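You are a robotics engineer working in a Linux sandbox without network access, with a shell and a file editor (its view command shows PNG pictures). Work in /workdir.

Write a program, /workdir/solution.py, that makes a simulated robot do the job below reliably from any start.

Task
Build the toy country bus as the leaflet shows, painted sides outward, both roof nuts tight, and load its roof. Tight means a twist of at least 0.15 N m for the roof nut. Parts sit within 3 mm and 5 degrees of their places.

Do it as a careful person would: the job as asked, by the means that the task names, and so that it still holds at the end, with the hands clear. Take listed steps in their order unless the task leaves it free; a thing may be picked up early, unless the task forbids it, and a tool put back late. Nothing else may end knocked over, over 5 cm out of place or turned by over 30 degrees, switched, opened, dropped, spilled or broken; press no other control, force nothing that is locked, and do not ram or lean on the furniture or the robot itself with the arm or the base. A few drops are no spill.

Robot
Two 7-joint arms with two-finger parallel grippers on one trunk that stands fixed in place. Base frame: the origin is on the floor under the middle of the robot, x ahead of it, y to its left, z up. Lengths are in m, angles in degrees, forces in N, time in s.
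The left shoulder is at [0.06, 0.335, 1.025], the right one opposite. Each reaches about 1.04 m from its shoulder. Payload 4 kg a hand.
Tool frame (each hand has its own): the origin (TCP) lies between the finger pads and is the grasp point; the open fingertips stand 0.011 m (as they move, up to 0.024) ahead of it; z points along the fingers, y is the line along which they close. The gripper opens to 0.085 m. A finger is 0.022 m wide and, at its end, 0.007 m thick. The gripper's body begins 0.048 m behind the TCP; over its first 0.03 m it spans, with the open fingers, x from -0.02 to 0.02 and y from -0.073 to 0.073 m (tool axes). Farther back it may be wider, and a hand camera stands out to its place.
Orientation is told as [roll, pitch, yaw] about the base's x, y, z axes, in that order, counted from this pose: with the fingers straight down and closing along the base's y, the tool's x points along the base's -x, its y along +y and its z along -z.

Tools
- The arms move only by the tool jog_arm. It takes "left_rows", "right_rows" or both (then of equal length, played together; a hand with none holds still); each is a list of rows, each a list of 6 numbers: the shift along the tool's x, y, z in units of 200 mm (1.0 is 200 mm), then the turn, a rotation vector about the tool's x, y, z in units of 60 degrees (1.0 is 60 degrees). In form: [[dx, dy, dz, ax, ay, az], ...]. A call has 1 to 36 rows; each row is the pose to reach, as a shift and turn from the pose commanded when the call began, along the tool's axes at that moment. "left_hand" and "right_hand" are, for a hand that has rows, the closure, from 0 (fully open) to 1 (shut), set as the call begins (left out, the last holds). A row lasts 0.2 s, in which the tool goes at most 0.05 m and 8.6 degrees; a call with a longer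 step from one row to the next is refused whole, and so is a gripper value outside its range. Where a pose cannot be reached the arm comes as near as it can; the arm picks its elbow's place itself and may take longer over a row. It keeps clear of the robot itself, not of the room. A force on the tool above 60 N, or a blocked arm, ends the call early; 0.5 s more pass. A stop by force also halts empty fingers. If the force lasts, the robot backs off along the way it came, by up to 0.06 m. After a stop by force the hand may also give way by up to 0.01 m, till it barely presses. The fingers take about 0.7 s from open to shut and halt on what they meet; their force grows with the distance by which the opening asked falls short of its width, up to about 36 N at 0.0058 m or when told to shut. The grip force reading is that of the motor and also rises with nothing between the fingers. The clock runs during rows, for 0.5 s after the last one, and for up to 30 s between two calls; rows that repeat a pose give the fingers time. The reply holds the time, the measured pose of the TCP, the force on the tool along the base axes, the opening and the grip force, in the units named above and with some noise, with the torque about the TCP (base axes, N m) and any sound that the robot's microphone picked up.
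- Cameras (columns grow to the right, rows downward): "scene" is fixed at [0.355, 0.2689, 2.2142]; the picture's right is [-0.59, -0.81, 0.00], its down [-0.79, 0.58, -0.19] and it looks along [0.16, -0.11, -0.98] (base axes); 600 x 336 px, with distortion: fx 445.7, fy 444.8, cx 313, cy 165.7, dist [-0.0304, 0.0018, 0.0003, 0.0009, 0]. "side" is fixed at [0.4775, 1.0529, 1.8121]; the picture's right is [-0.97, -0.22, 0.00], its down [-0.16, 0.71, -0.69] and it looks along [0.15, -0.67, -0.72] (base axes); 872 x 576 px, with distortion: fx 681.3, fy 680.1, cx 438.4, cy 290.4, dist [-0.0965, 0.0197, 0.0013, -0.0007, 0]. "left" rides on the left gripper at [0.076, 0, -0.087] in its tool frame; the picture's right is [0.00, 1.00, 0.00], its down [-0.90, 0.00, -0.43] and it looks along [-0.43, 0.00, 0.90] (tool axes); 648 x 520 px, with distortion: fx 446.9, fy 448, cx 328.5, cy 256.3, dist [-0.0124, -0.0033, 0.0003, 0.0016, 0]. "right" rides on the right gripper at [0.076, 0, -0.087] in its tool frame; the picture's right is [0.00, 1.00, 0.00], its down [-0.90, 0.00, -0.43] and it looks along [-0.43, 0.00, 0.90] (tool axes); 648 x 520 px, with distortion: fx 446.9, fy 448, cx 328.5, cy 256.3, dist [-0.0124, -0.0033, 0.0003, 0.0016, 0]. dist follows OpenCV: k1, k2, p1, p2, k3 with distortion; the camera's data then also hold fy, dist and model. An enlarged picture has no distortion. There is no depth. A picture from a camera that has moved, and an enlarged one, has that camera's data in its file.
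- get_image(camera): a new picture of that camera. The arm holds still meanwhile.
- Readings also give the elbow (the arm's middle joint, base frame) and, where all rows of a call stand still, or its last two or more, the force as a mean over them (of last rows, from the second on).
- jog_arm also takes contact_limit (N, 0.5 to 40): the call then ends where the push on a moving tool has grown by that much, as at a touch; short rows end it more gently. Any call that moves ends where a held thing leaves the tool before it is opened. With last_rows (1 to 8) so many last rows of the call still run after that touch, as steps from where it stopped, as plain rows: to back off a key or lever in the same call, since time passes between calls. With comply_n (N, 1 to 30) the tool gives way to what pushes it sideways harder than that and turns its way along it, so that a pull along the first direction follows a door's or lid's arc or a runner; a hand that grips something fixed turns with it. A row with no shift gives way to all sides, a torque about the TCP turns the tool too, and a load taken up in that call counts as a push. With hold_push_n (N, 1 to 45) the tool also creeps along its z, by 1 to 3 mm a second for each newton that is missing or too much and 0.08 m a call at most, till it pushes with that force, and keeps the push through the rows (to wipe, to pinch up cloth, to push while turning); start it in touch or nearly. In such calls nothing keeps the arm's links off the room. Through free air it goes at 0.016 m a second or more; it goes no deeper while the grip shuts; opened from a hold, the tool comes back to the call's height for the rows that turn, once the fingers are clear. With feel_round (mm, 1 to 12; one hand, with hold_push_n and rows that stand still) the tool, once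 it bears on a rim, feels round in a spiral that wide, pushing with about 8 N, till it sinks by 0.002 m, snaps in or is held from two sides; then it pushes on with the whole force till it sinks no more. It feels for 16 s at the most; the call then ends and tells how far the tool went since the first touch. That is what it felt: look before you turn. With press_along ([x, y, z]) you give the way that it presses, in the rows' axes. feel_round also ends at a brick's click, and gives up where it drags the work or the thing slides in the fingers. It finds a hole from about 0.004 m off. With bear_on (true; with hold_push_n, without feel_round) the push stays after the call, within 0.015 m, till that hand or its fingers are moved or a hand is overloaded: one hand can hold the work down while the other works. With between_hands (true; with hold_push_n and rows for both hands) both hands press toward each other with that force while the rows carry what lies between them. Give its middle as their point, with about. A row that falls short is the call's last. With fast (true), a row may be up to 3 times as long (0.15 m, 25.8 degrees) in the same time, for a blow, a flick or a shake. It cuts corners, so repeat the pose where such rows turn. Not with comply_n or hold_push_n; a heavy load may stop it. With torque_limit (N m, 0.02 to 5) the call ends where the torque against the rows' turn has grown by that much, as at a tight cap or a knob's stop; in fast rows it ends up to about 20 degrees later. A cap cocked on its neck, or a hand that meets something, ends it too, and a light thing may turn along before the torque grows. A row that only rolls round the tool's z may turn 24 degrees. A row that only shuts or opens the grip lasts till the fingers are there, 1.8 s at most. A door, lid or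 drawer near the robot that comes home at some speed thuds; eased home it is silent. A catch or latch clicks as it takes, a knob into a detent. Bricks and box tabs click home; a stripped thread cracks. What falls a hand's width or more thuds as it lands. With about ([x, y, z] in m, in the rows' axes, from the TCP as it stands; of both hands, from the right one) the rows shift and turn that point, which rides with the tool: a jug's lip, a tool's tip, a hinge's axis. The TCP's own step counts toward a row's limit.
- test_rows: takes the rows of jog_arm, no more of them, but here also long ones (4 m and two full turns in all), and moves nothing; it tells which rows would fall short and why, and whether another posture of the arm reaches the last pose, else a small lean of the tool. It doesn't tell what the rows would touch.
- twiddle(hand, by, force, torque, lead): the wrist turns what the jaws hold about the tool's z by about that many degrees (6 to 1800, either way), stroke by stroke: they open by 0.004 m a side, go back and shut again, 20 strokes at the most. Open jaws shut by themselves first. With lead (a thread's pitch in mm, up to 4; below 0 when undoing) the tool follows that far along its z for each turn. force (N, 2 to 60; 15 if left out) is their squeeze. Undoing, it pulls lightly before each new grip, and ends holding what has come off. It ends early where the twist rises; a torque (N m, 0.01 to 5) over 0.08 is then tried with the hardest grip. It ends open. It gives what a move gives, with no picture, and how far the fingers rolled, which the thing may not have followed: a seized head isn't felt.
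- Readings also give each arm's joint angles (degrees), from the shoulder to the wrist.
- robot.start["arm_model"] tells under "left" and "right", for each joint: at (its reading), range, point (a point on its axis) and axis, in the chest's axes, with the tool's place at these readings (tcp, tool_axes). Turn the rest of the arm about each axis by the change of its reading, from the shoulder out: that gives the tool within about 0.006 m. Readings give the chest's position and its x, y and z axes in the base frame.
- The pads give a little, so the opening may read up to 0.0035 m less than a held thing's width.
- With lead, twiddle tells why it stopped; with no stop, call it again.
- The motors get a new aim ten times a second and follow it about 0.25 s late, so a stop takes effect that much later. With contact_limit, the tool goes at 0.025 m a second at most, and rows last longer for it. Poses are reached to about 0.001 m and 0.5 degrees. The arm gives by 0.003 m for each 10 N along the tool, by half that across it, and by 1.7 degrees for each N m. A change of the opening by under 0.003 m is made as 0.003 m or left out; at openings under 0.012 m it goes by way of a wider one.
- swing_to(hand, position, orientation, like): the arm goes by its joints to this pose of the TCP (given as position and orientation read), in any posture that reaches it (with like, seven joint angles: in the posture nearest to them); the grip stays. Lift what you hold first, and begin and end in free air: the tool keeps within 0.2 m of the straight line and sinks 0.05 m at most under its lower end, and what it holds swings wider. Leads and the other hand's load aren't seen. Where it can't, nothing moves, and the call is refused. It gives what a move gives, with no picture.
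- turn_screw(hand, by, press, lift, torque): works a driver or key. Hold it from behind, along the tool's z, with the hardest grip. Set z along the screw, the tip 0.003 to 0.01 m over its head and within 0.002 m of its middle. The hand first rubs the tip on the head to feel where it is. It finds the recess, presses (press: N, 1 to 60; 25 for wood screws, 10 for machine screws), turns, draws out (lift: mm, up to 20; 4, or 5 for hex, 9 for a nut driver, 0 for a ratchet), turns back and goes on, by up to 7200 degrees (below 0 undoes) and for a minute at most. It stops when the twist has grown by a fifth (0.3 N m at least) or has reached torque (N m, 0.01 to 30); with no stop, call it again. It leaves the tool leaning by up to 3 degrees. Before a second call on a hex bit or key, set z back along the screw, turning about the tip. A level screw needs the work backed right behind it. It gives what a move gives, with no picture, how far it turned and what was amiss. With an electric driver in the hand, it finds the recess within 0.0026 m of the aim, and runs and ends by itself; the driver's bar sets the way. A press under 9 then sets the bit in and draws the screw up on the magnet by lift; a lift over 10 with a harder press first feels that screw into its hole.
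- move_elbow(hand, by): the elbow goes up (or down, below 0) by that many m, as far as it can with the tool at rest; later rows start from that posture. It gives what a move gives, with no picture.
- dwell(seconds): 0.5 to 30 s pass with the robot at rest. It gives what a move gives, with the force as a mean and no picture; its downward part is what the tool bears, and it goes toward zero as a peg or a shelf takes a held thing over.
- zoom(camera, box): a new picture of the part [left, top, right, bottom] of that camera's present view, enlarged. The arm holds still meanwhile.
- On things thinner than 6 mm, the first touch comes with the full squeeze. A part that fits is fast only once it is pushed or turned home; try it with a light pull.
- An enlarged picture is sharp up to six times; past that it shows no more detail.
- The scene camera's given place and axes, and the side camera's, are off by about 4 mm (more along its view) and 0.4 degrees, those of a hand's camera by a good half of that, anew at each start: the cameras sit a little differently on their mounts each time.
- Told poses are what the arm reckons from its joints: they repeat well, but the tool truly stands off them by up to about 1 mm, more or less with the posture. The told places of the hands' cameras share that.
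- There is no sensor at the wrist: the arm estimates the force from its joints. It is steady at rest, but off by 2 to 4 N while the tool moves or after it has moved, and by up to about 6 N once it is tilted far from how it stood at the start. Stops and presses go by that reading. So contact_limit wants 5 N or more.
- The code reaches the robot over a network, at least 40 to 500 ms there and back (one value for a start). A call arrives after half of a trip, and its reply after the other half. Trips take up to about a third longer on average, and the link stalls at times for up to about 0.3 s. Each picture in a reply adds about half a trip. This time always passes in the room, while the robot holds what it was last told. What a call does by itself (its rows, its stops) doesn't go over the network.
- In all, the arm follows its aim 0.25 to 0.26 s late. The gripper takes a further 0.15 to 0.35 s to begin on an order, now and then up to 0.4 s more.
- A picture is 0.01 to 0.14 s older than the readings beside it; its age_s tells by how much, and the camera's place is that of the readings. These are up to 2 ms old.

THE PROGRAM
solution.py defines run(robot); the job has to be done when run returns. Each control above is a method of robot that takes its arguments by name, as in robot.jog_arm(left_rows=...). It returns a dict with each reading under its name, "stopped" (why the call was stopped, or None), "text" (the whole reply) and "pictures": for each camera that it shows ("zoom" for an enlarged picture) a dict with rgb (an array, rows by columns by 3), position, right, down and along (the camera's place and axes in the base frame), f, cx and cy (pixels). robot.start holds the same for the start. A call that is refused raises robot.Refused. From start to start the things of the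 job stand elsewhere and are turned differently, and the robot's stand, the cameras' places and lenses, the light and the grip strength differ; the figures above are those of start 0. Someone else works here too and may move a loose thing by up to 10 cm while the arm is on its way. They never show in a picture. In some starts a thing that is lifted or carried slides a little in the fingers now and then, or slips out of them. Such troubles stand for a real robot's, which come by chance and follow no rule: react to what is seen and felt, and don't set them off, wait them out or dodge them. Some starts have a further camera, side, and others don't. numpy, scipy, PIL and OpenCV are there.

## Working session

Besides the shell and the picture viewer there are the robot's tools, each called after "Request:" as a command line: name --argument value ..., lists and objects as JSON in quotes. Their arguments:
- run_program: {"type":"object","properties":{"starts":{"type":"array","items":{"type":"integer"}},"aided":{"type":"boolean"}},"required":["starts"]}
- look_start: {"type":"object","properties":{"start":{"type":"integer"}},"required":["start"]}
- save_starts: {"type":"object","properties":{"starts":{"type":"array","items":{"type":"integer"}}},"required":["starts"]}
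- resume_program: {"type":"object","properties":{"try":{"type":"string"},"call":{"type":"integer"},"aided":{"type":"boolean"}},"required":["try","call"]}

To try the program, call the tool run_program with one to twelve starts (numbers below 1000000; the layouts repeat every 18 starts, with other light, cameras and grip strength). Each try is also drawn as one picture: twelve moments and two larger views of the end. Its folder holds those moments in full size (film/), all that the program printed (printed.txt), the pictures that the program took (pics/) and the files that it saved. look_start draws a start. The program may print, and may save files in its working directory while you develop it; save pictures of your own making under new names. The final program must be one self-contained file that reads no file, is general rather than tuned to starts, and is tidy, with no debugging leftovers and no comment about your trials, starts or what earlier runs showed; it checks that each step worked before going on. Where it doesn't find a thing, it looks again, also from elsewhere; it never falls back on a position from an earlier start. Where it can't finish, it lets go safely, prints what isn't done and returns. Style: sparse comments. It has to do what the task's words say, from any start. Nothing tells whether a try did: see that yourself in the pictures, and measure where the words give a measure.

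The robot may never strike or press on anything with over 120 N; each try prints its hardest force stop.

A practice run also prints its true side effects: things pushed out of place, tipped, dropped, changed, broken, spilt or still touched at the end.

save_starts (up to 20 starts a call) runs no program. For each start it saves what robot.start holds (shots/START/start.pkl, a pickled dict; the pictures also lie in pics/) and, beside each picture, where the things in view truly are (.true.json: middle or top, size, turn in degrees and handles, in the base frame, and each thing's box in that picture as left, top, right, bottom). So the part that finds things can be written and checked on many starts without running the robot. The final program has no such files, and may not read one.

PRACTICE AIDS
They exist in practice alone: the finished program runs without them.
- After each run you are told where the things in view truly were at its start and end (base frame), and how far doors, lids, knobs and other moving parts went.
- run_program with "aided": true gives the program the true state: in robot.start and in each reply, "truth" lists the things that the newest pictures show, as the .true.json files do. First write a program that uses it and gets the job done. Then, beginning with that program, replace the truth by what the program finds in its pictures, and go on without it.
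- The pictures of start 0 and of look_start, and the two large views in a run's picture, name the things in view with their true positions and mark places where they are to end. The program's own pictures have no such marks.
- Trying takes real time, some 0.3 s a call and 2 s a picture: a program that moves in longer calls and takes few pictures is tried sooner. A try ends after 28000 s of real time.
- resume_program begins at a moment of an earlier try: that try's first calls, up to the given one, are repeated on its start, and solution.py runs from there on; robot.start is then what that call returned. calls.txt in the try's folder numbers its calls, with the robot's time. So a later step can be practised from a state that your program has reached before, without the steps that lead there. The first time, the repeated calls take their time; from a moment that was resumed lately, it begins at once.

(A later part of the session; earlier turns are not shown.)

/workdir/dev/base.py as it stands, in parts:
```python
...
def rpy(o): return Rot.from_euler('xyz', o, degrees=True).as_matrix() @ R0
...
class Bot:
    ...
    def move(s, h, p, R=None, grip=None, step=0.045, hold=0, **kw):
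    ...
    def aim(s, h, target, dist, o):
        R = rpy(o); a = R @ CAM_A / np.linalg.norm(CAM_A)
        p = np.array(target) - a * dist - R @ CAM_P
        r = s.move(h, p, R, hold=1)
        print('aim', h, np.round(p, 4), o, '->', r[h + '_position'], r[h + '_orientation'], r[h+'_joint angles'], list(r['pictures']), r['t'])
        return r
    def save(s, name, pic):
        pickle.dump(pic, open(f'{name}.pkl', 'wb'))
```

View /workdir/runs/002_start0/pics/002_left.png

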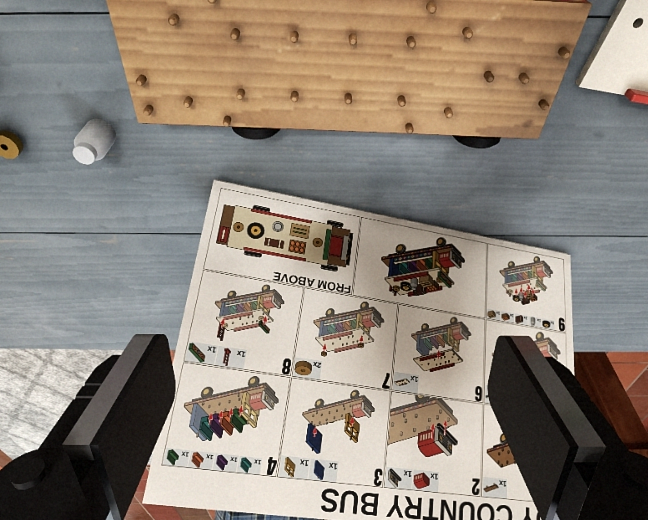

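View /workdir/runs/002_start0/pics/003_zoom.png

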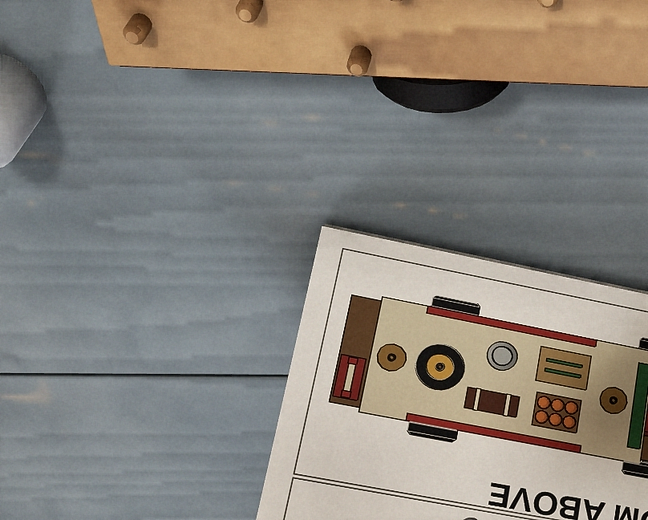

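```bash
cd /workdir && cat runs/002_start0/pics/003_zoom.json; echo; cat runs/002_start0/pics/002_left.json
```

```text
{"position": [0.6476, 0.0615, 1.1347], "right": [-0.0036, 1.0, 0.0025], "down": [0.7234, 0.0009, 0.6904], "along": [0.6904, 0.0043, -0.7234], "f": 1248.5, "cx": 643.7, "cy": 439.1, "age_s": 0.112}
{"position": [0.6476, 0.0615, 1.1346], "right": [-0.0036, 1.0, 0.0026], "down": [0.7234, 0.0008, 0.6904], "along": [0.6904, 0.0044, -0.7234], "f": 446.9, "cx": 328.5, "cy": 256.3, "fy": 448.0, "dist": [-0.0124, -0.0033, 0.0003, 0.0016, 0], "model": "radial", "age_s": 0.123}
```

```bash
cd /workdir/dev && cat >> base.py <<'EOF'
def project(pic, P):
    d = np.atleast_2d(P) - pic['position']
    x = d @ pic['right'] / (d @ pic['along']); y = d @ pic['down'] / (d @ pic['along'])
    if 'dist' in pic:
        k1, k2, p1, p2, k3 = pic['dist']; r2 = x * x + y * y
        g = 1 + k1 * r2 + k2 * r2 ** 2 + k3 * r2 ** 3
        x, y = x * g + 2 * p1 * x * y + p2 * (r2 + 2 * x * x), y * g + p1 * (r2 + 2 * y * y) + 2 * p2 * x * y
    return np.c_[pic['cx'] + pic['f'] * x, pic['cy'] + pic.get('fy', pic['f']) * y]
def zoom_at(b, cam, pic, P, half, name):
    u, v = project(pic, P)[0]
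    H, W = pic['rgb'].shape[:2]
    hw = pic['f'] * half / ((np.array(P) - pic['position']) @ pic['along']); hh = hw * H / W
    u = np.clip(u, hw, W - hw); v = np.clip(v, hh, H - hh)
    r = b.r.zoom(camera=cam, box=[float(u - hw), float(v - hh), float(u + hw), float(v + hh)])
    b.save(name, r['pictures']['zoom'])
    return r
EOF
cat > e1.py <<'EOF'
def run(robot):
    b = Bot(robot)
    r = b.move('left', [0.72, 0.06, 1.05], rpy([0, -38, 0]), hold=1)
    print(r['text'])
    r = robot.get_image(camera='left'); print(r.keys()); print(r.get('truth'))
    b.save('leaf', r['pictures']['left'])
    k = 0
    for j in range(4):
        for i in range(5):
            x = 130 + i * 88; y = 90 + j * 70
            r = robot.zoom(camera='left', box=[x, y, x + 108, y + 87])
            b.save(f'z{k:02d}', r['pictures']['zoom']); k += 1
EOF
cat base.py e1.py > ../solution.py
```

```text
(no output)
```

Request:
run_program --starts '[0]' --aided true

```text
start 0: the program ran to its end; ended at 6 s after 22 calls; force stops 0; side effects: none; picture: runs/003_start0/film.png
truly, at the start (base frame, m): bus chassis middle [0.777, 0.073, 0.769], turned -92.0 degrees; radiator grille middle [0.589, 0.514, 0.761], turned -86.0 degrees; bus bonnet middle [0.646, 0.225, 0.76], turned -118.0 degrees; windscreen frame middle [0.598, 0.46, 0.792], turned -77.0 degrees; bus tailboard middle [0.593, 0.385, 0.792], turned -94.0 degrees; green bus seat middle [0.627, -0.077, 0.765], turned -86.0 degrees; orange bus seat middle [0.586, -0.228, 0.765], turned -84.0 degrees; purple bus seat middle [0.614, -0.153, 0.765], turned -116.0 degrees; teal bus seat middle [0.581, -0.297, 0.765], turned -73.0 degrees; bus side board middle [0.578, 0.141, 0.751], turned -91.0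 degrees; bus side board middle [0.614, 0.07, 0.751], turned -89.0 degrees; bus roof middle [0.772, 0.416, 0.751], turned -99.0 degrees; roof crest middle [0.586, 0.32, 0.751], turned -56.0 degrees; bus ladder middle [0.569, -0.371, 0.792], turned -86.0 degrees; toy coffee sack middle [0.696, -0.144, 0.755], turned -81.0 degrees; toy orange load middle [0.671, -0.236, 0.754], turned -100.0 degrees
truly, at the end (base frame, m): bus chassis middle [0.777, 0.073, 0.769], turned -92.0 degrees; radiator grille middle [0.589, 0.514, 0.761], turned -86.0 degrees; bus bonnet middle [0.646, 0.225, 0.76], turned -118.0 degrees; windscreen frame middle [0.598, 0.46, 0.792], turned -77.0 degrees; bus tailboard middle [0.593, 0.385, 0.792], turned -94.0 degrees; green bus seat middle [0.627, -0.077, 0.765], turned -86.0 degrees; orange bus seat middle [0.586, -0.228, 0.765], turned -84.0 degrees; purple bus seat middle [0.614, -0.153, 0.765], turned -116.0 degrees; teal bus seat middle [0.581, -0.297, 0.765], turned -73.0 degrees; bus side board middle [0.578, 0.141, 0.751], turned -91.0 degrees; bus side board middle [0.614, 0.07, 0.751], turned -89.0 degrees; bus roof middle [0.772, 0.416, 0.751], turned -99.0 degrees; roof crest middle [0.586, 0.32, 0.751], turned -56.0 degrees; bus ladder middle [0.569, -0.371, 0.792], turned -86.0 degrees; toy coffee sack middle [0.696, -0.144, 0.755], turned -81.0 degrees; toy orange load middle [0.671, -0.236, 0.754], turned -100.0 degrees
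z of: [60.0, -360.0]
chest position: [0.0001, -0.0001, 1.0247]
chest axes: [[1.0, 0.0, 0.0], [0.0, 1.0, 0.0], [0.0, 0.0, 1.0]]
dict_keys(['stopped', 'text', 'taken', 'truth', 'pictures'])
[{'name': 'bus chassis', 'centre': [0.777, 0.073, 0.769], 'size': [0.336, 0.136, 0.059], 'yaw': -92.0, 'tilt': 0, 'foot_top_z': [0.74, 0.799]}, {'name': 'radiator grille', 'centre': [0.589, 0.514, 0.761], 'size': [0.024, 0.09, 0.042], 'yaw': -86.0, 'tilt': 0, 'foot_top_z': [0.74, 0.782]}, {'name': 'bus bonnet', 'centre': [0.646, 0.225, 0.76], 'size': [0.056, 0.056, 0.041], 'yaw': -118.0, 'tilt': 0, 'foot_top_z': [0.74, 0.781]}, {'name': 'windscreen frame', 'centre': [0.598, 0.46, 0.792], 'size': [0.02, 0.1, 0.104], 'yaw': -77.0, 'tilt': 0, 'foot_top_z': [0.74, 0.844]}, {'name': 'bus tailboard', 'centre': [0.593, 0.385, 0.792], 'size': [0.016, 0.1, 0.104], 'yaw': -94.0, 'tilt': 0, 'foot_top_z': [0.74, 0.844]}, {'name': 'green bus seat', 'centre': [0.627, -0.077, 0.765], 'size': [0.026, 0.074, 0.05], 'yaw': -86.0, 'tilt': 0, 'foot_top_z': [0.74, 0.79]}, {'name': 'orange bus seat', 'centre': [0.586, -0.228, 0.765], 'size': [0.026, 0.074, 0.05], 'yaw': -84.0, 'tilt': 0, 'foot_top_z': [0.74, 0.79]}, {'name': 'purple bus seat', 'centre': [0.614, -0.153, 0.765], 'size': [0.026, 0.074, 0.05], 'yaw': -116.0, 'tilt': 0, 'foot_top_z': [0.74, 0.79]}, {'name': 'teal bus seat', 'centre': [0.581, -0.297, 0.765], 'size': [0.026, 0.074, 0.05], 'yaw': -73.0, 'tilt': 0, 'foot_top_z': [0.74, 0.79]}, {'name': 'bus side board', 'centre': [0.578, 0.141, 0.751], 'size': [0.187, 0.012, 0.022], 'yaw': -91.0, 'tilt': 0, 'foot_top_z': [0.74, 0.762]}, {'name': 'bus side board', 'centre': [0.614, 0.07, 0.751], 'size': [0.187, 0.012, 0.022], 'yaw': -89.0, 'tilt': 0, 'foot_top_z': [0.74, 0.762]}, {'name': 'bus roof',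 'centre': [0.772, 0.416, 0.751], 'size': [0.259, 0.112, 0.023], 'yaw': -99.0, 'tilt': 0, 'foot_top_z': [0.74, 0.763]}, {'name': 'roof crest', 'centre': [0.586, 0.32, 0.751], 'size': [0.012, 0.084, 0.022], 'yaw': -56.0, 'tilt': 0, 'foot_top_z': [0.74, 0.762]}, {'name': 'bus ladder', 'centre': [0.569, -0.371, 0.792], 'size': [0.022, 0.04, 0.104], 'yaw': -86.0, 'tilt': 0, 'foot_top_z': [0.74, 0.844]}, {'name': 'toy coffee sack', 'centre': [0.696, -0.144, 0.755], 'size': [0.048, 0.034, 0.031], 'yaw': -81.0, 'tilt': 0, 'foot_top_z': [0.74, 0.771]}, {'name': 'toy orange load', 'centre': [0.671, -0.236, 0.754], 'size': [0.042, 0.032, 0.028], 'yaw': -100.0, 'tilt': 0, 'foot_top_z': [0.74, 0.768]}]
```

```bash
cd /workdir && cat > dev/mosaic.py <<'EOF'
import sys, glob, pickle, numpy as np, cv2
sys.path.insert(0,'/workdir/dev')
from base import *
def mosaic(files, scale=5.5):
    zs=[pickle.load(open(f,'rb')) for f in files]
    f=446.9*scale
    boxes=[]
    for z in zs:
        H,W=z['rgb'].shape[:2]
        boxes.append([(0-z['cx'])/z['f'],(0-z['cy'])/z['f'],(W-z['cx'])/z['f'],(H-z['cy'])/z['f']])
    b=np.array(boxes); x0,y0=b[:,0].min(),b[:,1].min(); x1,y1=b[:,2].max(),b[:,3].max()
    out=np.zeros((int((y1-y0)*f),int((x1-x0)*f),3),np.uint8)
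    for z in zs:
        s=f/z['f']; M=np.array([[s,0,(-z['cx']/z['f']-x0)*f],[0,s,(-z['cy']/z['f']-y0)*f]])
        w=cv2.warpAffine(z['rgb'],M,out.shape[1::-1],flags=cv2.INTER_CUBIC); m=cv2.warpAffine(np.ones(z['rgb'].shape[:2],np.uint8),M,out.shape[1::-1],flags=0)
        m=cv2.erode(m,np.ones((5,5)))>0
        out[m]=w[m]
    return out
if __name__=='__main__':
    o=mosaic(sorted(glob.glob(sys.argv[1]+'/z*.pkl')))
    o=o[::-1,::-1]
    cv2.imwrite('/workdir/v/mosaic.png',o[:,:,::-1]); print(o.shape)
    cv2.imwrite('/workdir/v/mosaic_s.png',cv2.resize(o,None,fx=.5,fy=.5,interpolation=cv2.INTER_AREA)[:,:,::-1])
EOF
python3 dev/mosaic.py runs/003_start0
```

```text
(1639, 2544, 3)
```

View /workdir/v/mosaic_s.png

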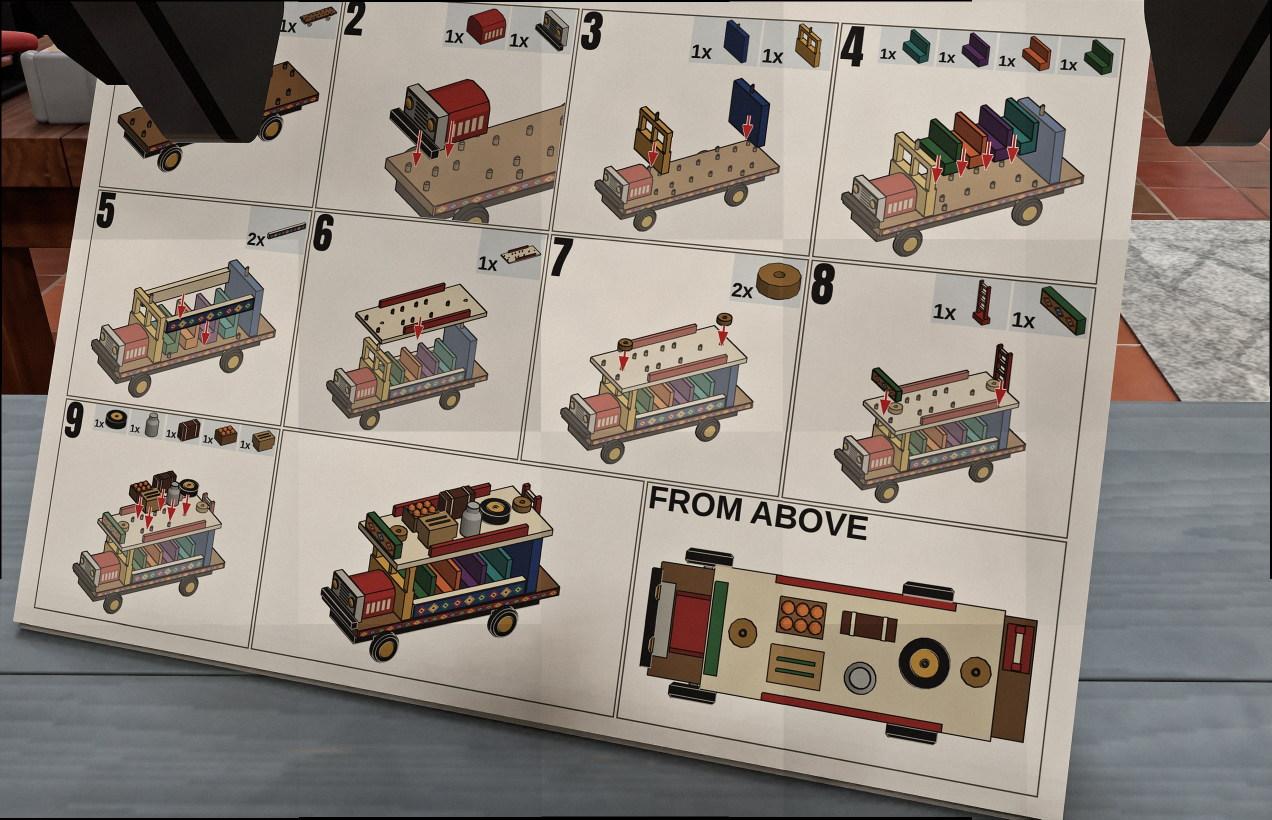

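```bash
cd /workdir && python3 -c "
import cv2
o=cv2.imread('v/mosaic.png')
cv2.imwrite('v/a.png',cv2.resize(o[0:560,700:2300],None,fx=1.1,fy=1.1,interpolation=cv2.INTER_CUBIC))
cv2.imwrite('v/b.png',cv2.resize(o[880:1560,560:2160],None,fx=1.1,fy=1.1,interpolation=cv2.INTER_CUBIC))
"
```

```text
(no output)
```

View /workdir/v/a.png

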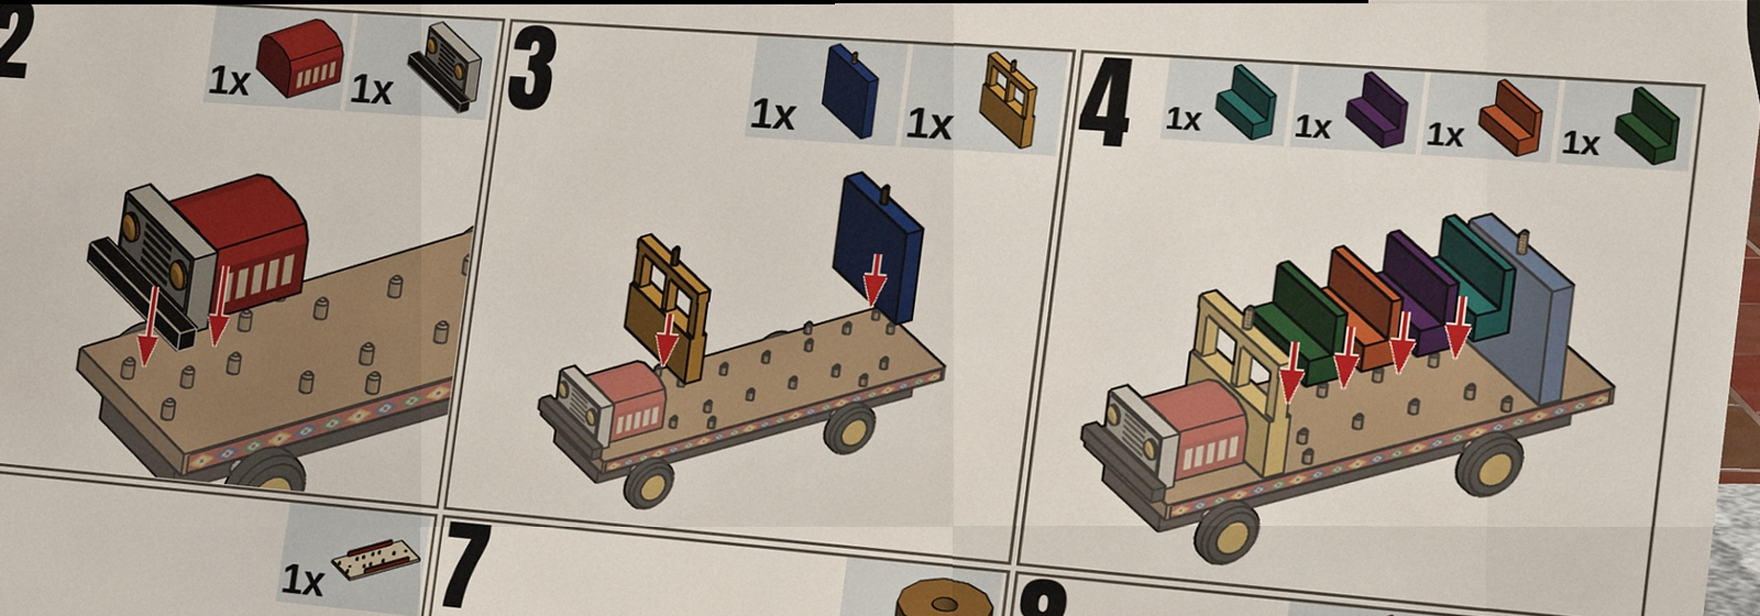

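View /workdir/v/b.png

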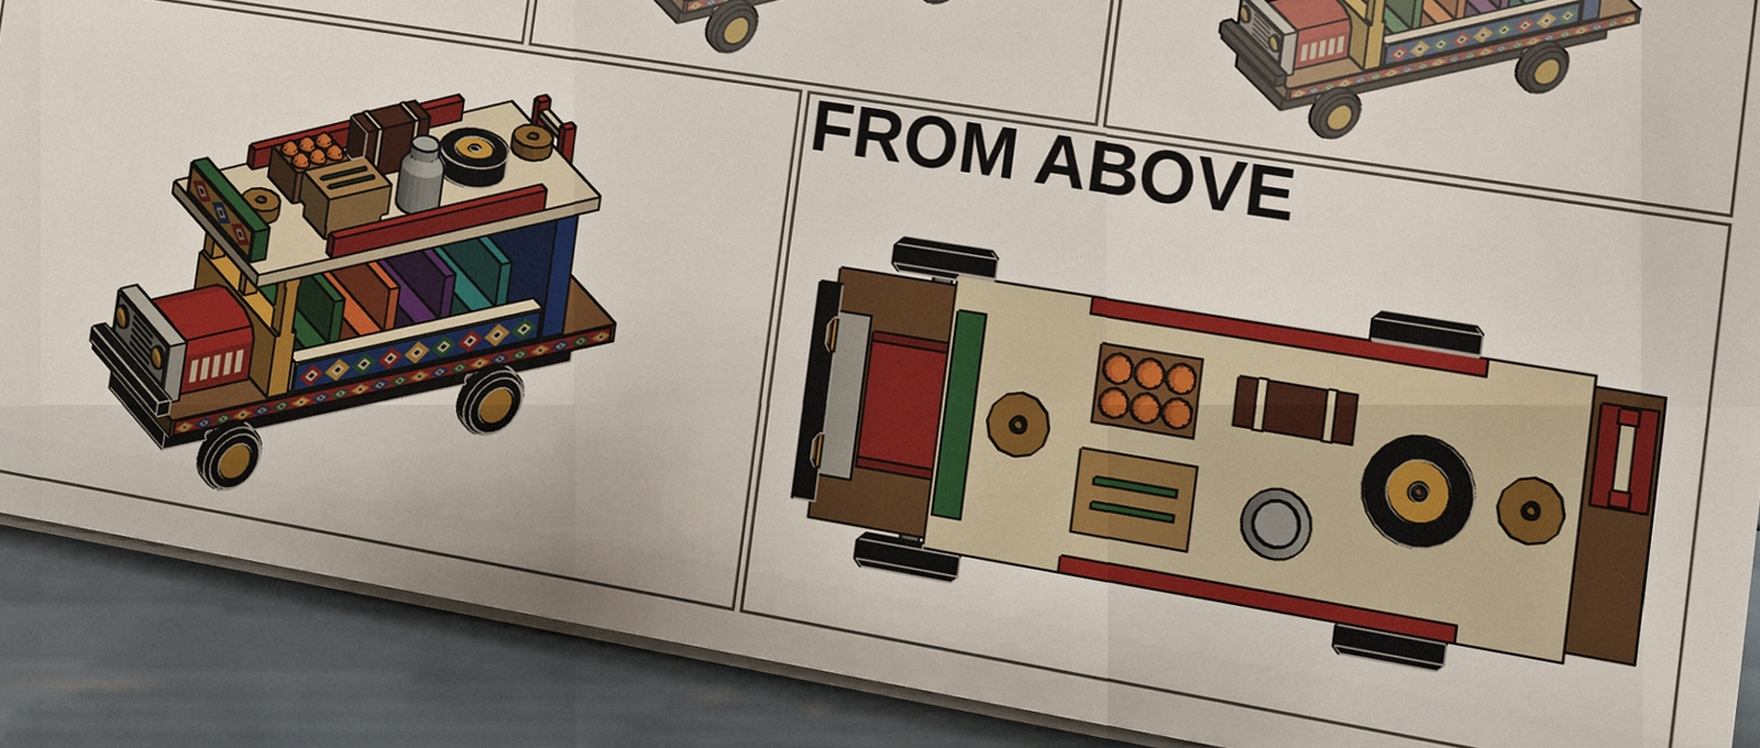

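```bash
cd /workdir && python3 -c "
import cv2
o=cv2.imread('v/mosaic.png')
cv2.imwrite('v/a.png',cv2.resize(o[400:1040,130:2200],None,fx=.9,fy=.9,interpolation=cv2.INTER_AREA))
"
cd dev && cat > e2.py <<'EOF'
def shots(b, h, tag, items):
    pic = b.r.get_image(camera=h)['pictures'][h]; b.save(f'{tag}_full', pic)
    for n, P, half in items:
        zoom_at(b, h, pic, P, half, f'{tag}_{n}')
def run(robot):
    b = Bot(robot)
    T = {}
    for t in robot.start['truth']: T.setdefault(t['name'], np.array(t['centre']))
    c = T['bus chassis']
    ch = [(f'ch{i}', c + [0, 0.11 - 0.11 * i, 0.02], 0.08) for i in range(3)]
    b.aim('left', c + [0.02, 0, 0.02], 0.27, [0, 0, 0]); shots(b, 'left', 'A', ch)
    b.aim('left', c + [0.02, 0, 0.02], 0.27, [0, -35, 0]); shots(b, 'left', 'B', ch)
    c = T['bus roof']
    rf = [(f'rf{i}', c + [0, 0.07 - 0.14 * i, 0.0], 0.09) for i in range(2)]
    b.aim('left', c + [0.02, 0, 0.0], 0.30, [0, 5, 0]); shots(b, 'left', 'C', rf)
    b.aim('left', c + [0.02, 0, 0.0], 0.30, [0, -35, 0]); shots(b, 'left', 'D', rf)
    L = [(n.split()[-1], T[n], 0.075) for n in ('radiator grille', 'windscreen frame', 'bus tailboard', 'roof crest')]
    for k, o in enumerate([[0, 25, 0], [0, 0, 80], [0, 0, -80]]):
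        b.move('left', [0.55, 0.42, 1.05], rpy(o))
        b.aim('left', [0.60, 0.42, 0.78], 0.33, o); shots(b, 'left', 'E%d' % k, L)
    b.move('left', [0.5, 0.3, 1.05], rpy([0, 0, 0]))
    b.aim('left', [0.62, 0.17, 0.76], 0.30, [0, -10, 0]); shots(b, 'left', 'F', [('bonnet', T['bus bonnet'], 0.05), ('board', T['bus side board'], 0.11)])
    b.move('left', [0.45, 0.35, 1.05], rpy([0, 0, 0]))
    Rr = [('ladder', T['bus ladder'], 0.075), ('seat', T['teal bus seat'], 0.06), ('sack', T['toy coffee sack'], 0.045), ('orange', T['toy orange load'], 0.045), ('case', [0.67, -0.31, 0.755], 0.045),
          ('wheel', [0.76, -0.26, 0.75], 0.04), ('nut', [0.76, -0.40, 0.745], 0.03), ('milk', [0.82, -0.15, 0.76], 0.045)]
    for k, o in enumerate([[0, 15, 0], [0, -25, 0], [0, 0, 60]]):
        b.move('right', [0.55, -0.27, 1.05], rpy(o))
        b.aim('right', [0.72, -0.27, 0.76], 0.36, o); shots(b, 'right', 'G%d' % k, Rr)
EOF
cat base.py e2.py > ../solution.py
```

```text
(no output)
```

View /workdir/v/a.png

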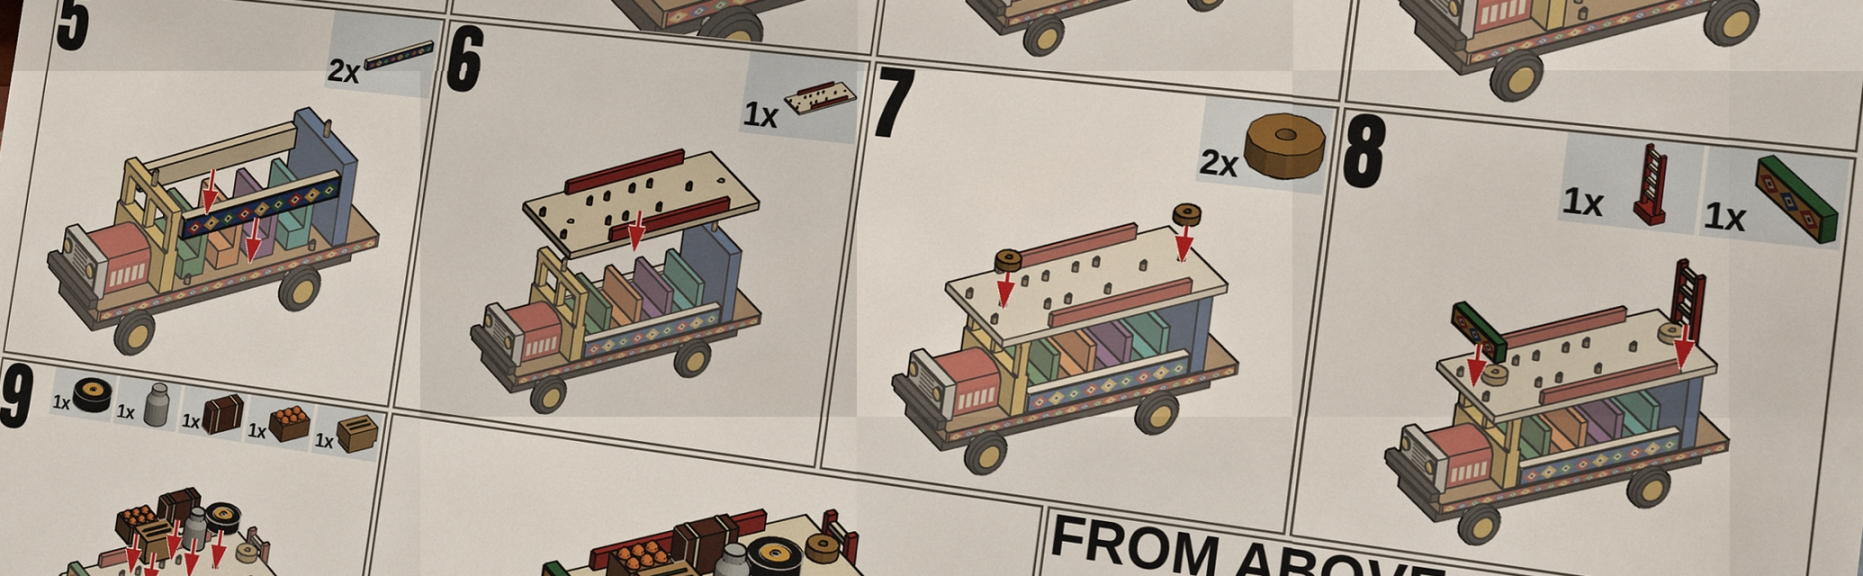

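Request:
run_program --starts '[0]' --aided true

```text
start 0: the program ran to its end; ended at 57 s after 78 calls; force stops 0; side effects: none; picture: runs/004_start0/film.png
truly, at the start (base frame, m): bus chassis middle [0.777, 0.073, 0.769], turned -92.0 degrees; radiator grille middle [0.589, 0.514, 0.761], turned -86.0 degrees; bus bonnet middle [0.646, 0.225, 0.76], turned -118.0 degrees; windscreen frame middle [0.598, 0.46, 0.792], turned -77.0 degrees; bus tailboard middle [0.593, 0.385, 0.792], turned -94.0 degrees; green bus seat middle [0.627, -0.077, 0.765], turned -86.0 degrees; orange bus seat middle [0.586, -0.228, 0.765], turned -84.0 degrees; purple bus seat middle [0.614, -0.153, 0.765], turned -116.0 degrees; teal bus seat middle [0.581, -0.297, 0.765], turned -73.0 degrees; bus side board middle [0.578, 0.141, 0.751], turned -91.0 degrees; bus side board middle [0.614, 0.07, 0.751], turned -89.0 degrees; bus roof middle [0.772, 0.416, 0.751], turned -99.0 degrees; roof crest middle [0.586, 0.32, 0.751], turned -56.0 degrees; bus ladder middle [0.569, -0.371, 0.792], turned -86.0 degrees; toy coffee sack middle [0.696, -0.144, 0.755], turned -81.0 degrees; toy orange load middle [0.671, -0.236, 0.754], turned -100.0 degrees
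truly, at the end (base frame, m): bus chassis middle [0.777, 0.073, 0.769], turned -92.0 degrees; radiator grille middle [0.589, 0.514, 0.761], turned -86.0 degrees; bus bonnet middle [0.646, 0.225, 0.76], turned -118.0 degrees; windscreen frame middle [0.598, 0.46, 0.792], turned -77.0 degrees; bus tailboard middle [0.593, 0.385, 0.792], turned -94.0 degrees; green bus seat middle [0.627, -0.077, 0.765], turned -86.0 degrees; orange bus seat middle [0.586, -0.228, 0.765], turned -84.0 degrees; purple bus seat middle [0.614, -0.153, 0.765], turned -116.0 degrees; teal bus seat middle [0.581, -0.297, 0.765], turned -73.0 degrees; bus side board middle [0.578, 0.141, 0.751], turned -91.0 degrees; bus side board middle [0.614, 0.07, 0.751], turned -89.0 degrees; bus roof middle [0.772, 0.416, 0.751], turned -99.0 degrees; roof crest middle [0.586, 0.32, 0.751], turned -56.0 degrees; bus ladder middle [0.569, -0.371, 0.792], turned -86.0 degrees; toy coffee sack middle [0.696, -0.144, 0.755], turned -81.0 degrees; toy orange load middle [0.671, -0.236, 0.754], turned -100.0 degrees
aim left [0.7569 0.073  0.9458] [0, 0, 0] -> [0.7062, 0.0852, 0.9667] [0.0, -0.1, 0.0] [20.5, 70.0, -28.2, 1.2, 28.1, 108.8, 158.9] [] 2.9
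aim left [0.6742 0.073  0.8944] [0, -35, 0] -> [0.6239, 0.0851, 0.9164] [0.0, -35.2, -0.1] [26.4, 32.6, -8.6, 99.9, 55.7, 27.6, 101.7] [] 6.5
aim left [0.7552 0.416  0.9388] [0, 5, 0] -> [0.7047, 0.4287, 0.9601] [-0.2, 4.7, -0.2] [-17.5, 68.5, -75.2, 22.3, 67.7, 109.0, 175.4] [] 11.5
aim left [0.6431 0.416  0.8712] [0, -35, 0] -> [0.5928, 0.4284, 0.8923] [-0.4, -35.3, 0.2] [-62.2, 57.6, -80.4, 116.9, 97.8, 47.8, 114.4] [] 14.7
aim left [0.6294 0.42   0.999 ] [0, 25, 0] -> [0.5153, 0.4315, 1.0578] [0.0, 24.6, -0.1] [-24.2, 46.2, -39.6, 47.8, 25.6, 117.6, 175.5] [] 19.1
aim left [0.5886 0.3551 0.9909] [0, 0, 80] -> [0.4744, 0.3667, 1.0489] [-0.6, -0.1, 80.0] [-27.5, 17.3, -30.2, 87.9, 8.9, 76.6, 96.5] [] 24.4
aim left [0.5886 0.4849 0.9909] [0, 0, -80] -> [0.4415, 0.4318, 1.0796] [0.5, -0.6, -42.8] [-55.3, 60.5, -120.5, 86.6, 58.8, 117.5, 175.5] [] 30.3
aim left [0.5359 0.17   0.9319] [0, -10, 0] -> [0.5911, 0.1489, 1.023] [-0.5, -10.8, 37.5] [-6.0, 46.6, -68.4, 67.5, 53.4, 90.5, 89.5] [] 35.7
aim right [ 0.7055 -0.27    1.0103] [0, 15, 0] -> [0.6453, -0.2714, 1.0255] [0.4, 13.6, -0.2] [2.9, 58.2, -13.1, 17.9, 9.1, 117.7, 171.9] [] 43.3
aim right [ 0.548  -0.27    0.9424] [0, -25, 0] -> [0.4898, -0.2697, 0.9536] [0.3, -26.6, -0.4] [-14.8, 10.8, -29.9, 122.5, 27.9, 24.5, 143.0] [] 50.4
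aim right [ 0.6806 -0.3382  0.998 ] [0, 0, 60] -> [0.5039, -0.2787, 1.0542] [-1.2, -1.1, 59.6] [-29.6, 64.9, -117.8, 81.9, 67.2, 117.5, 175.4] [] 55.6
```

```bash
cd /workdir && cat > dev/sheet.py <<'EOF'
import sys, glob, pickle, numpy as np, cv2, os
def load(f):
    if f.endswith('.pkl'): return pickle.load(open(f,'rb'))['rgb'][:,:,::-1]
    return cv2.imread(f)
def sheet(files, out, cols=3, w=540, flip=False, ims=None):
    T=[]
    for i,f in enumerate(files):
        im=load(f) if ims is None else ims[i]
        if flip: im=im[::-1,::-1]
        im=cv2.resize(im,(w,int(w*im.shape[0]/im.shape[1])),interpolation=cv2.INTER_AREA).copy()
        cv2.putText(im,os.path.basename(f)[:40],(3,14),0,.5,(0,255,255),1); T.append(im)
    h=max(t.shape[0] for t in T); rows=-(-len(T)//cols)
    S=np.zeros((rows*h,cols*w,3),np.uint8)
    for i,t in enumerate(T): S[i//cols*h:i//cols*h+t.shape[0],i%cols*w:i%cols*w+w]=t
    cv2.imwrite(out,S)
if __name__=='__main__':
    a=sys.argv[1:]; out=a[0]; cols=int(a[1]); w=int(a[2]); flip=a[3]=='f'
    sheet(a[4:],out,cols,w,flip)
EOF
R=runs/004_start0; python3 dev/sheet.py v/a.png 3 600 f $R/A_ch{2,1,0}.pkl $R/B_ch{2,1,0}.pkl; python3 dev/sheet.py v/b.png 4 450 f $R/C_rf{1,0}.pkl $R/D_rf{1,0}.pkl $R/E0_{g,fr,t,c}*.pkl $R/E1_{g,fr,t,c}*.pkl
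```

```text
(no output)
```

View /workdir/v/a.png

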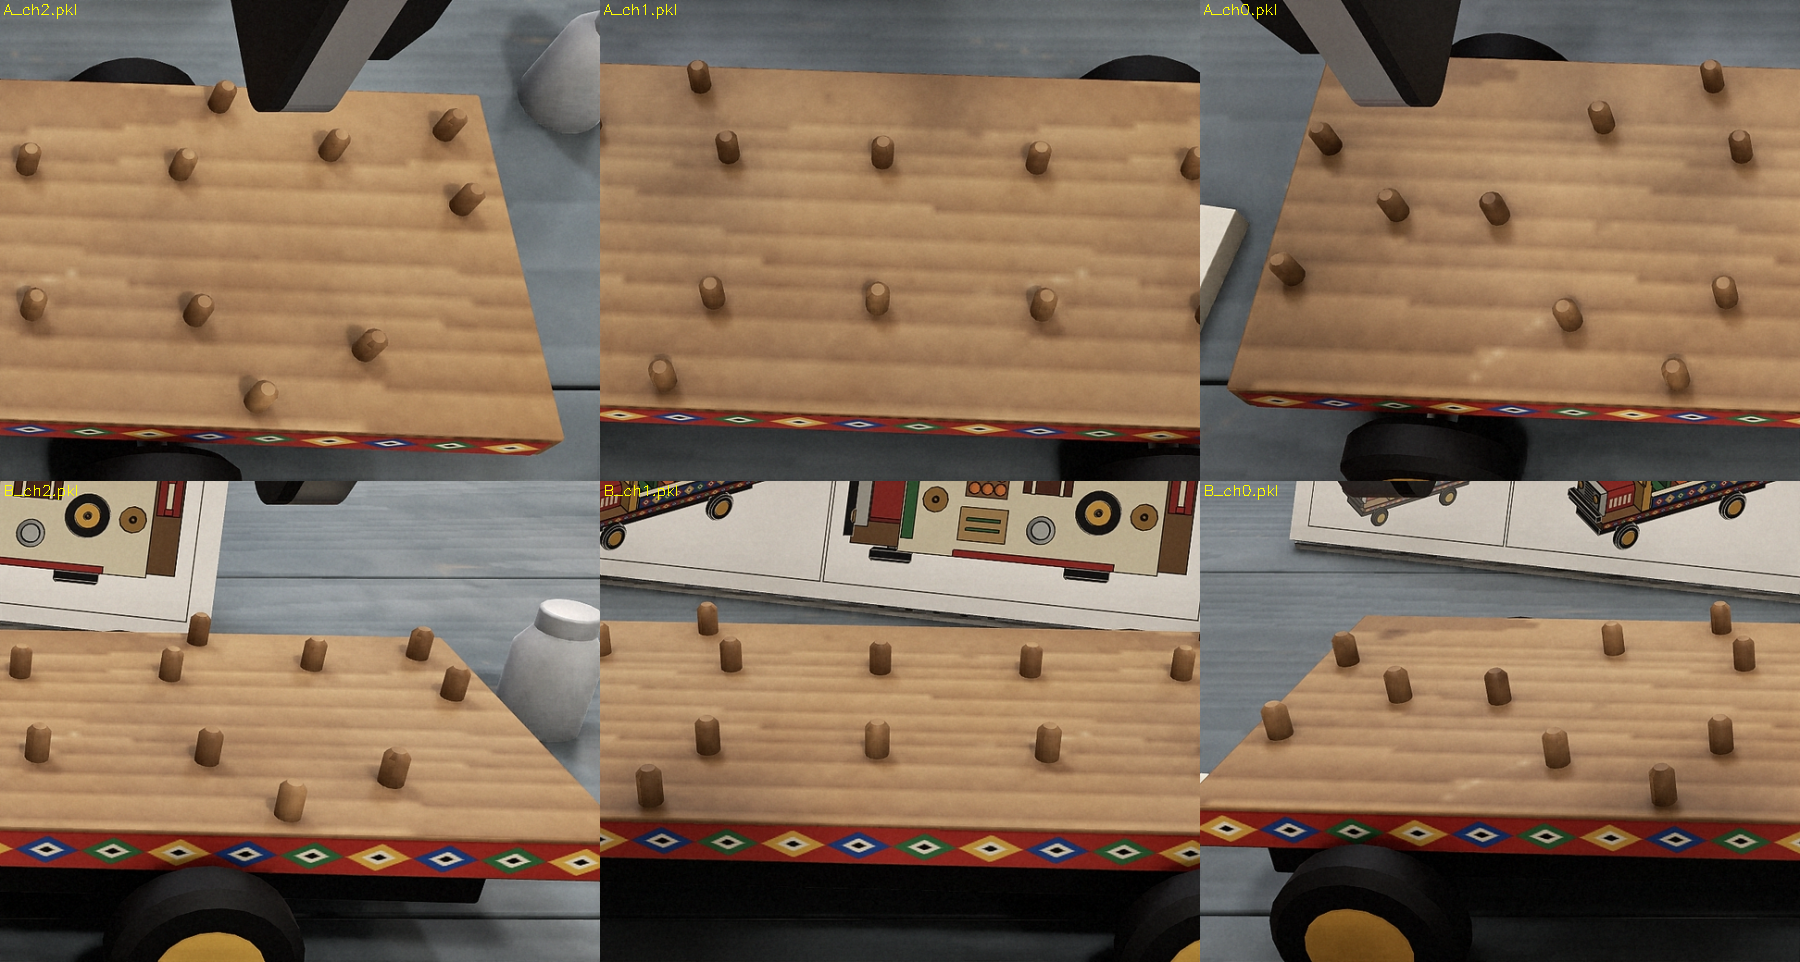

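View /workdir/v/b.png

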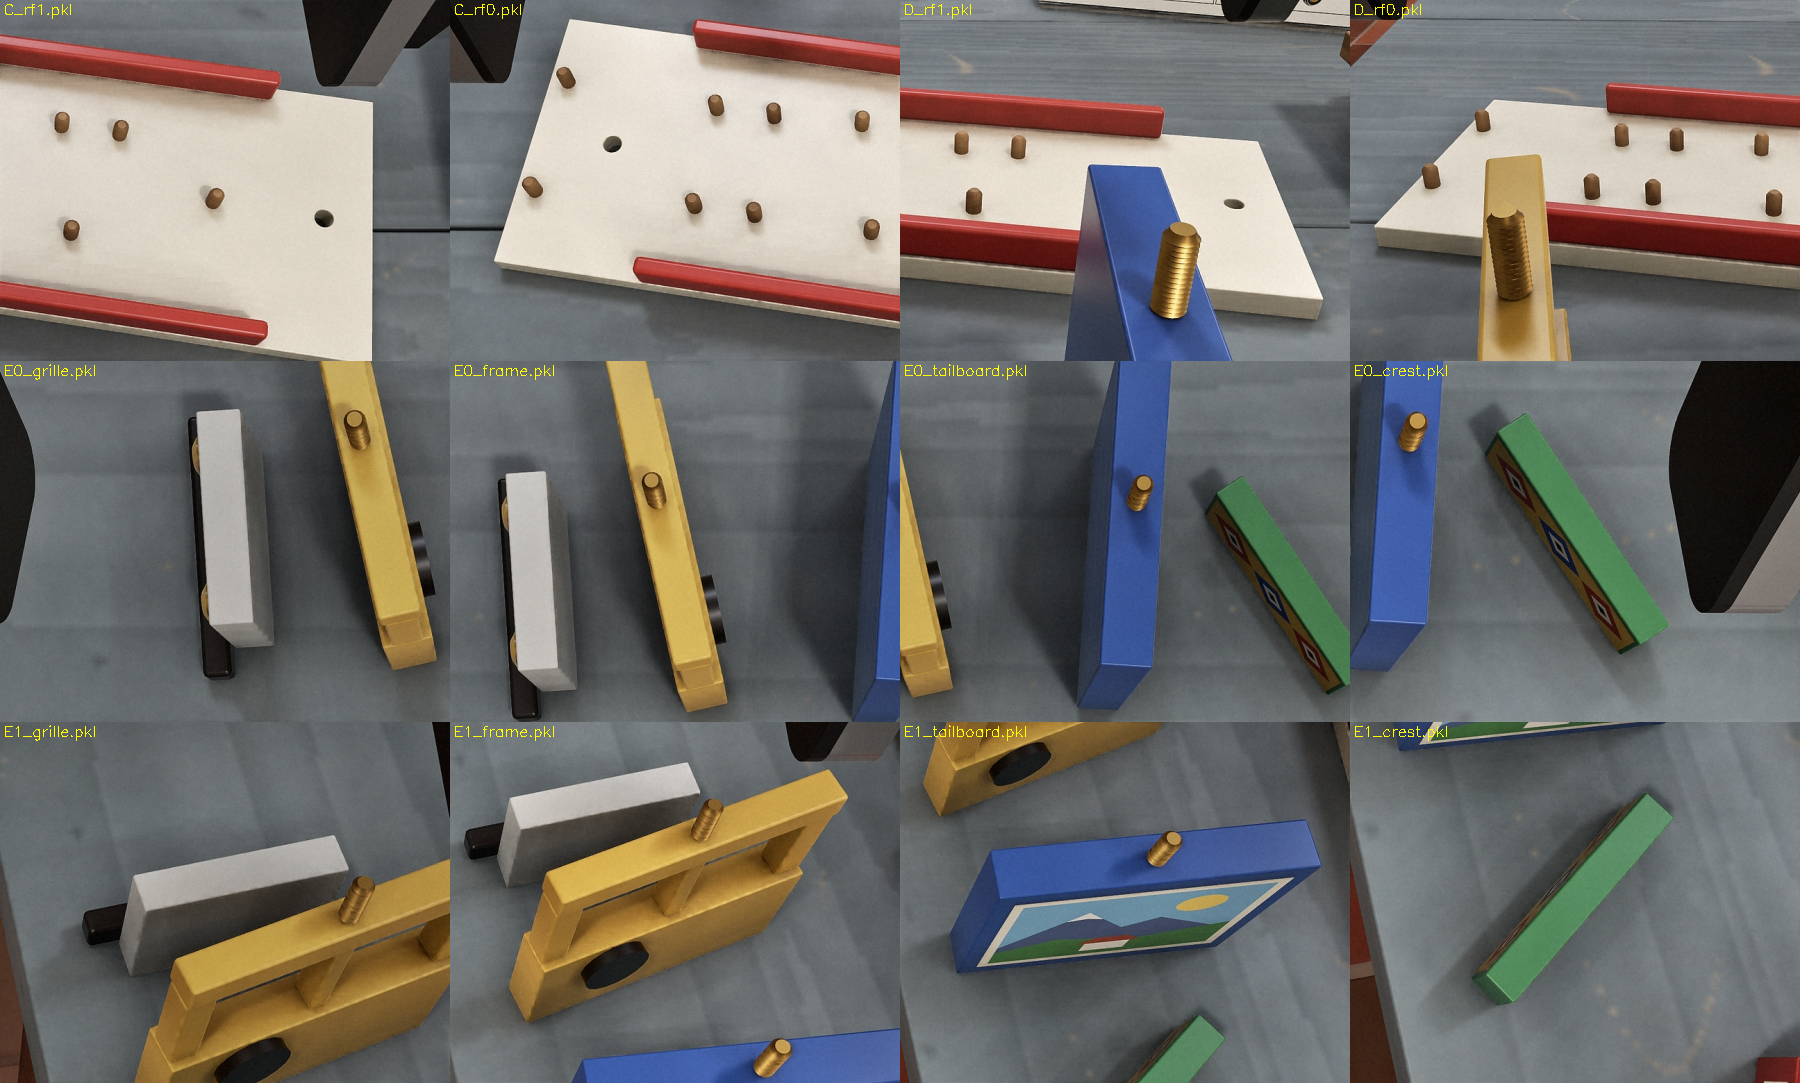

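```bash
cd /workdir && R=runs/004_start0; python3 dev/sheet.py v/a.png 5 360 f $R/G1_{l,se,sa,o,c,w,n,m}*.pkl $R/F_bo*.pkl $R/G0_{l,se,sa,o,c,w,n,m}*.pkl $R/G2_{l,c,m}*.pkl
```

```text
(no output)
```

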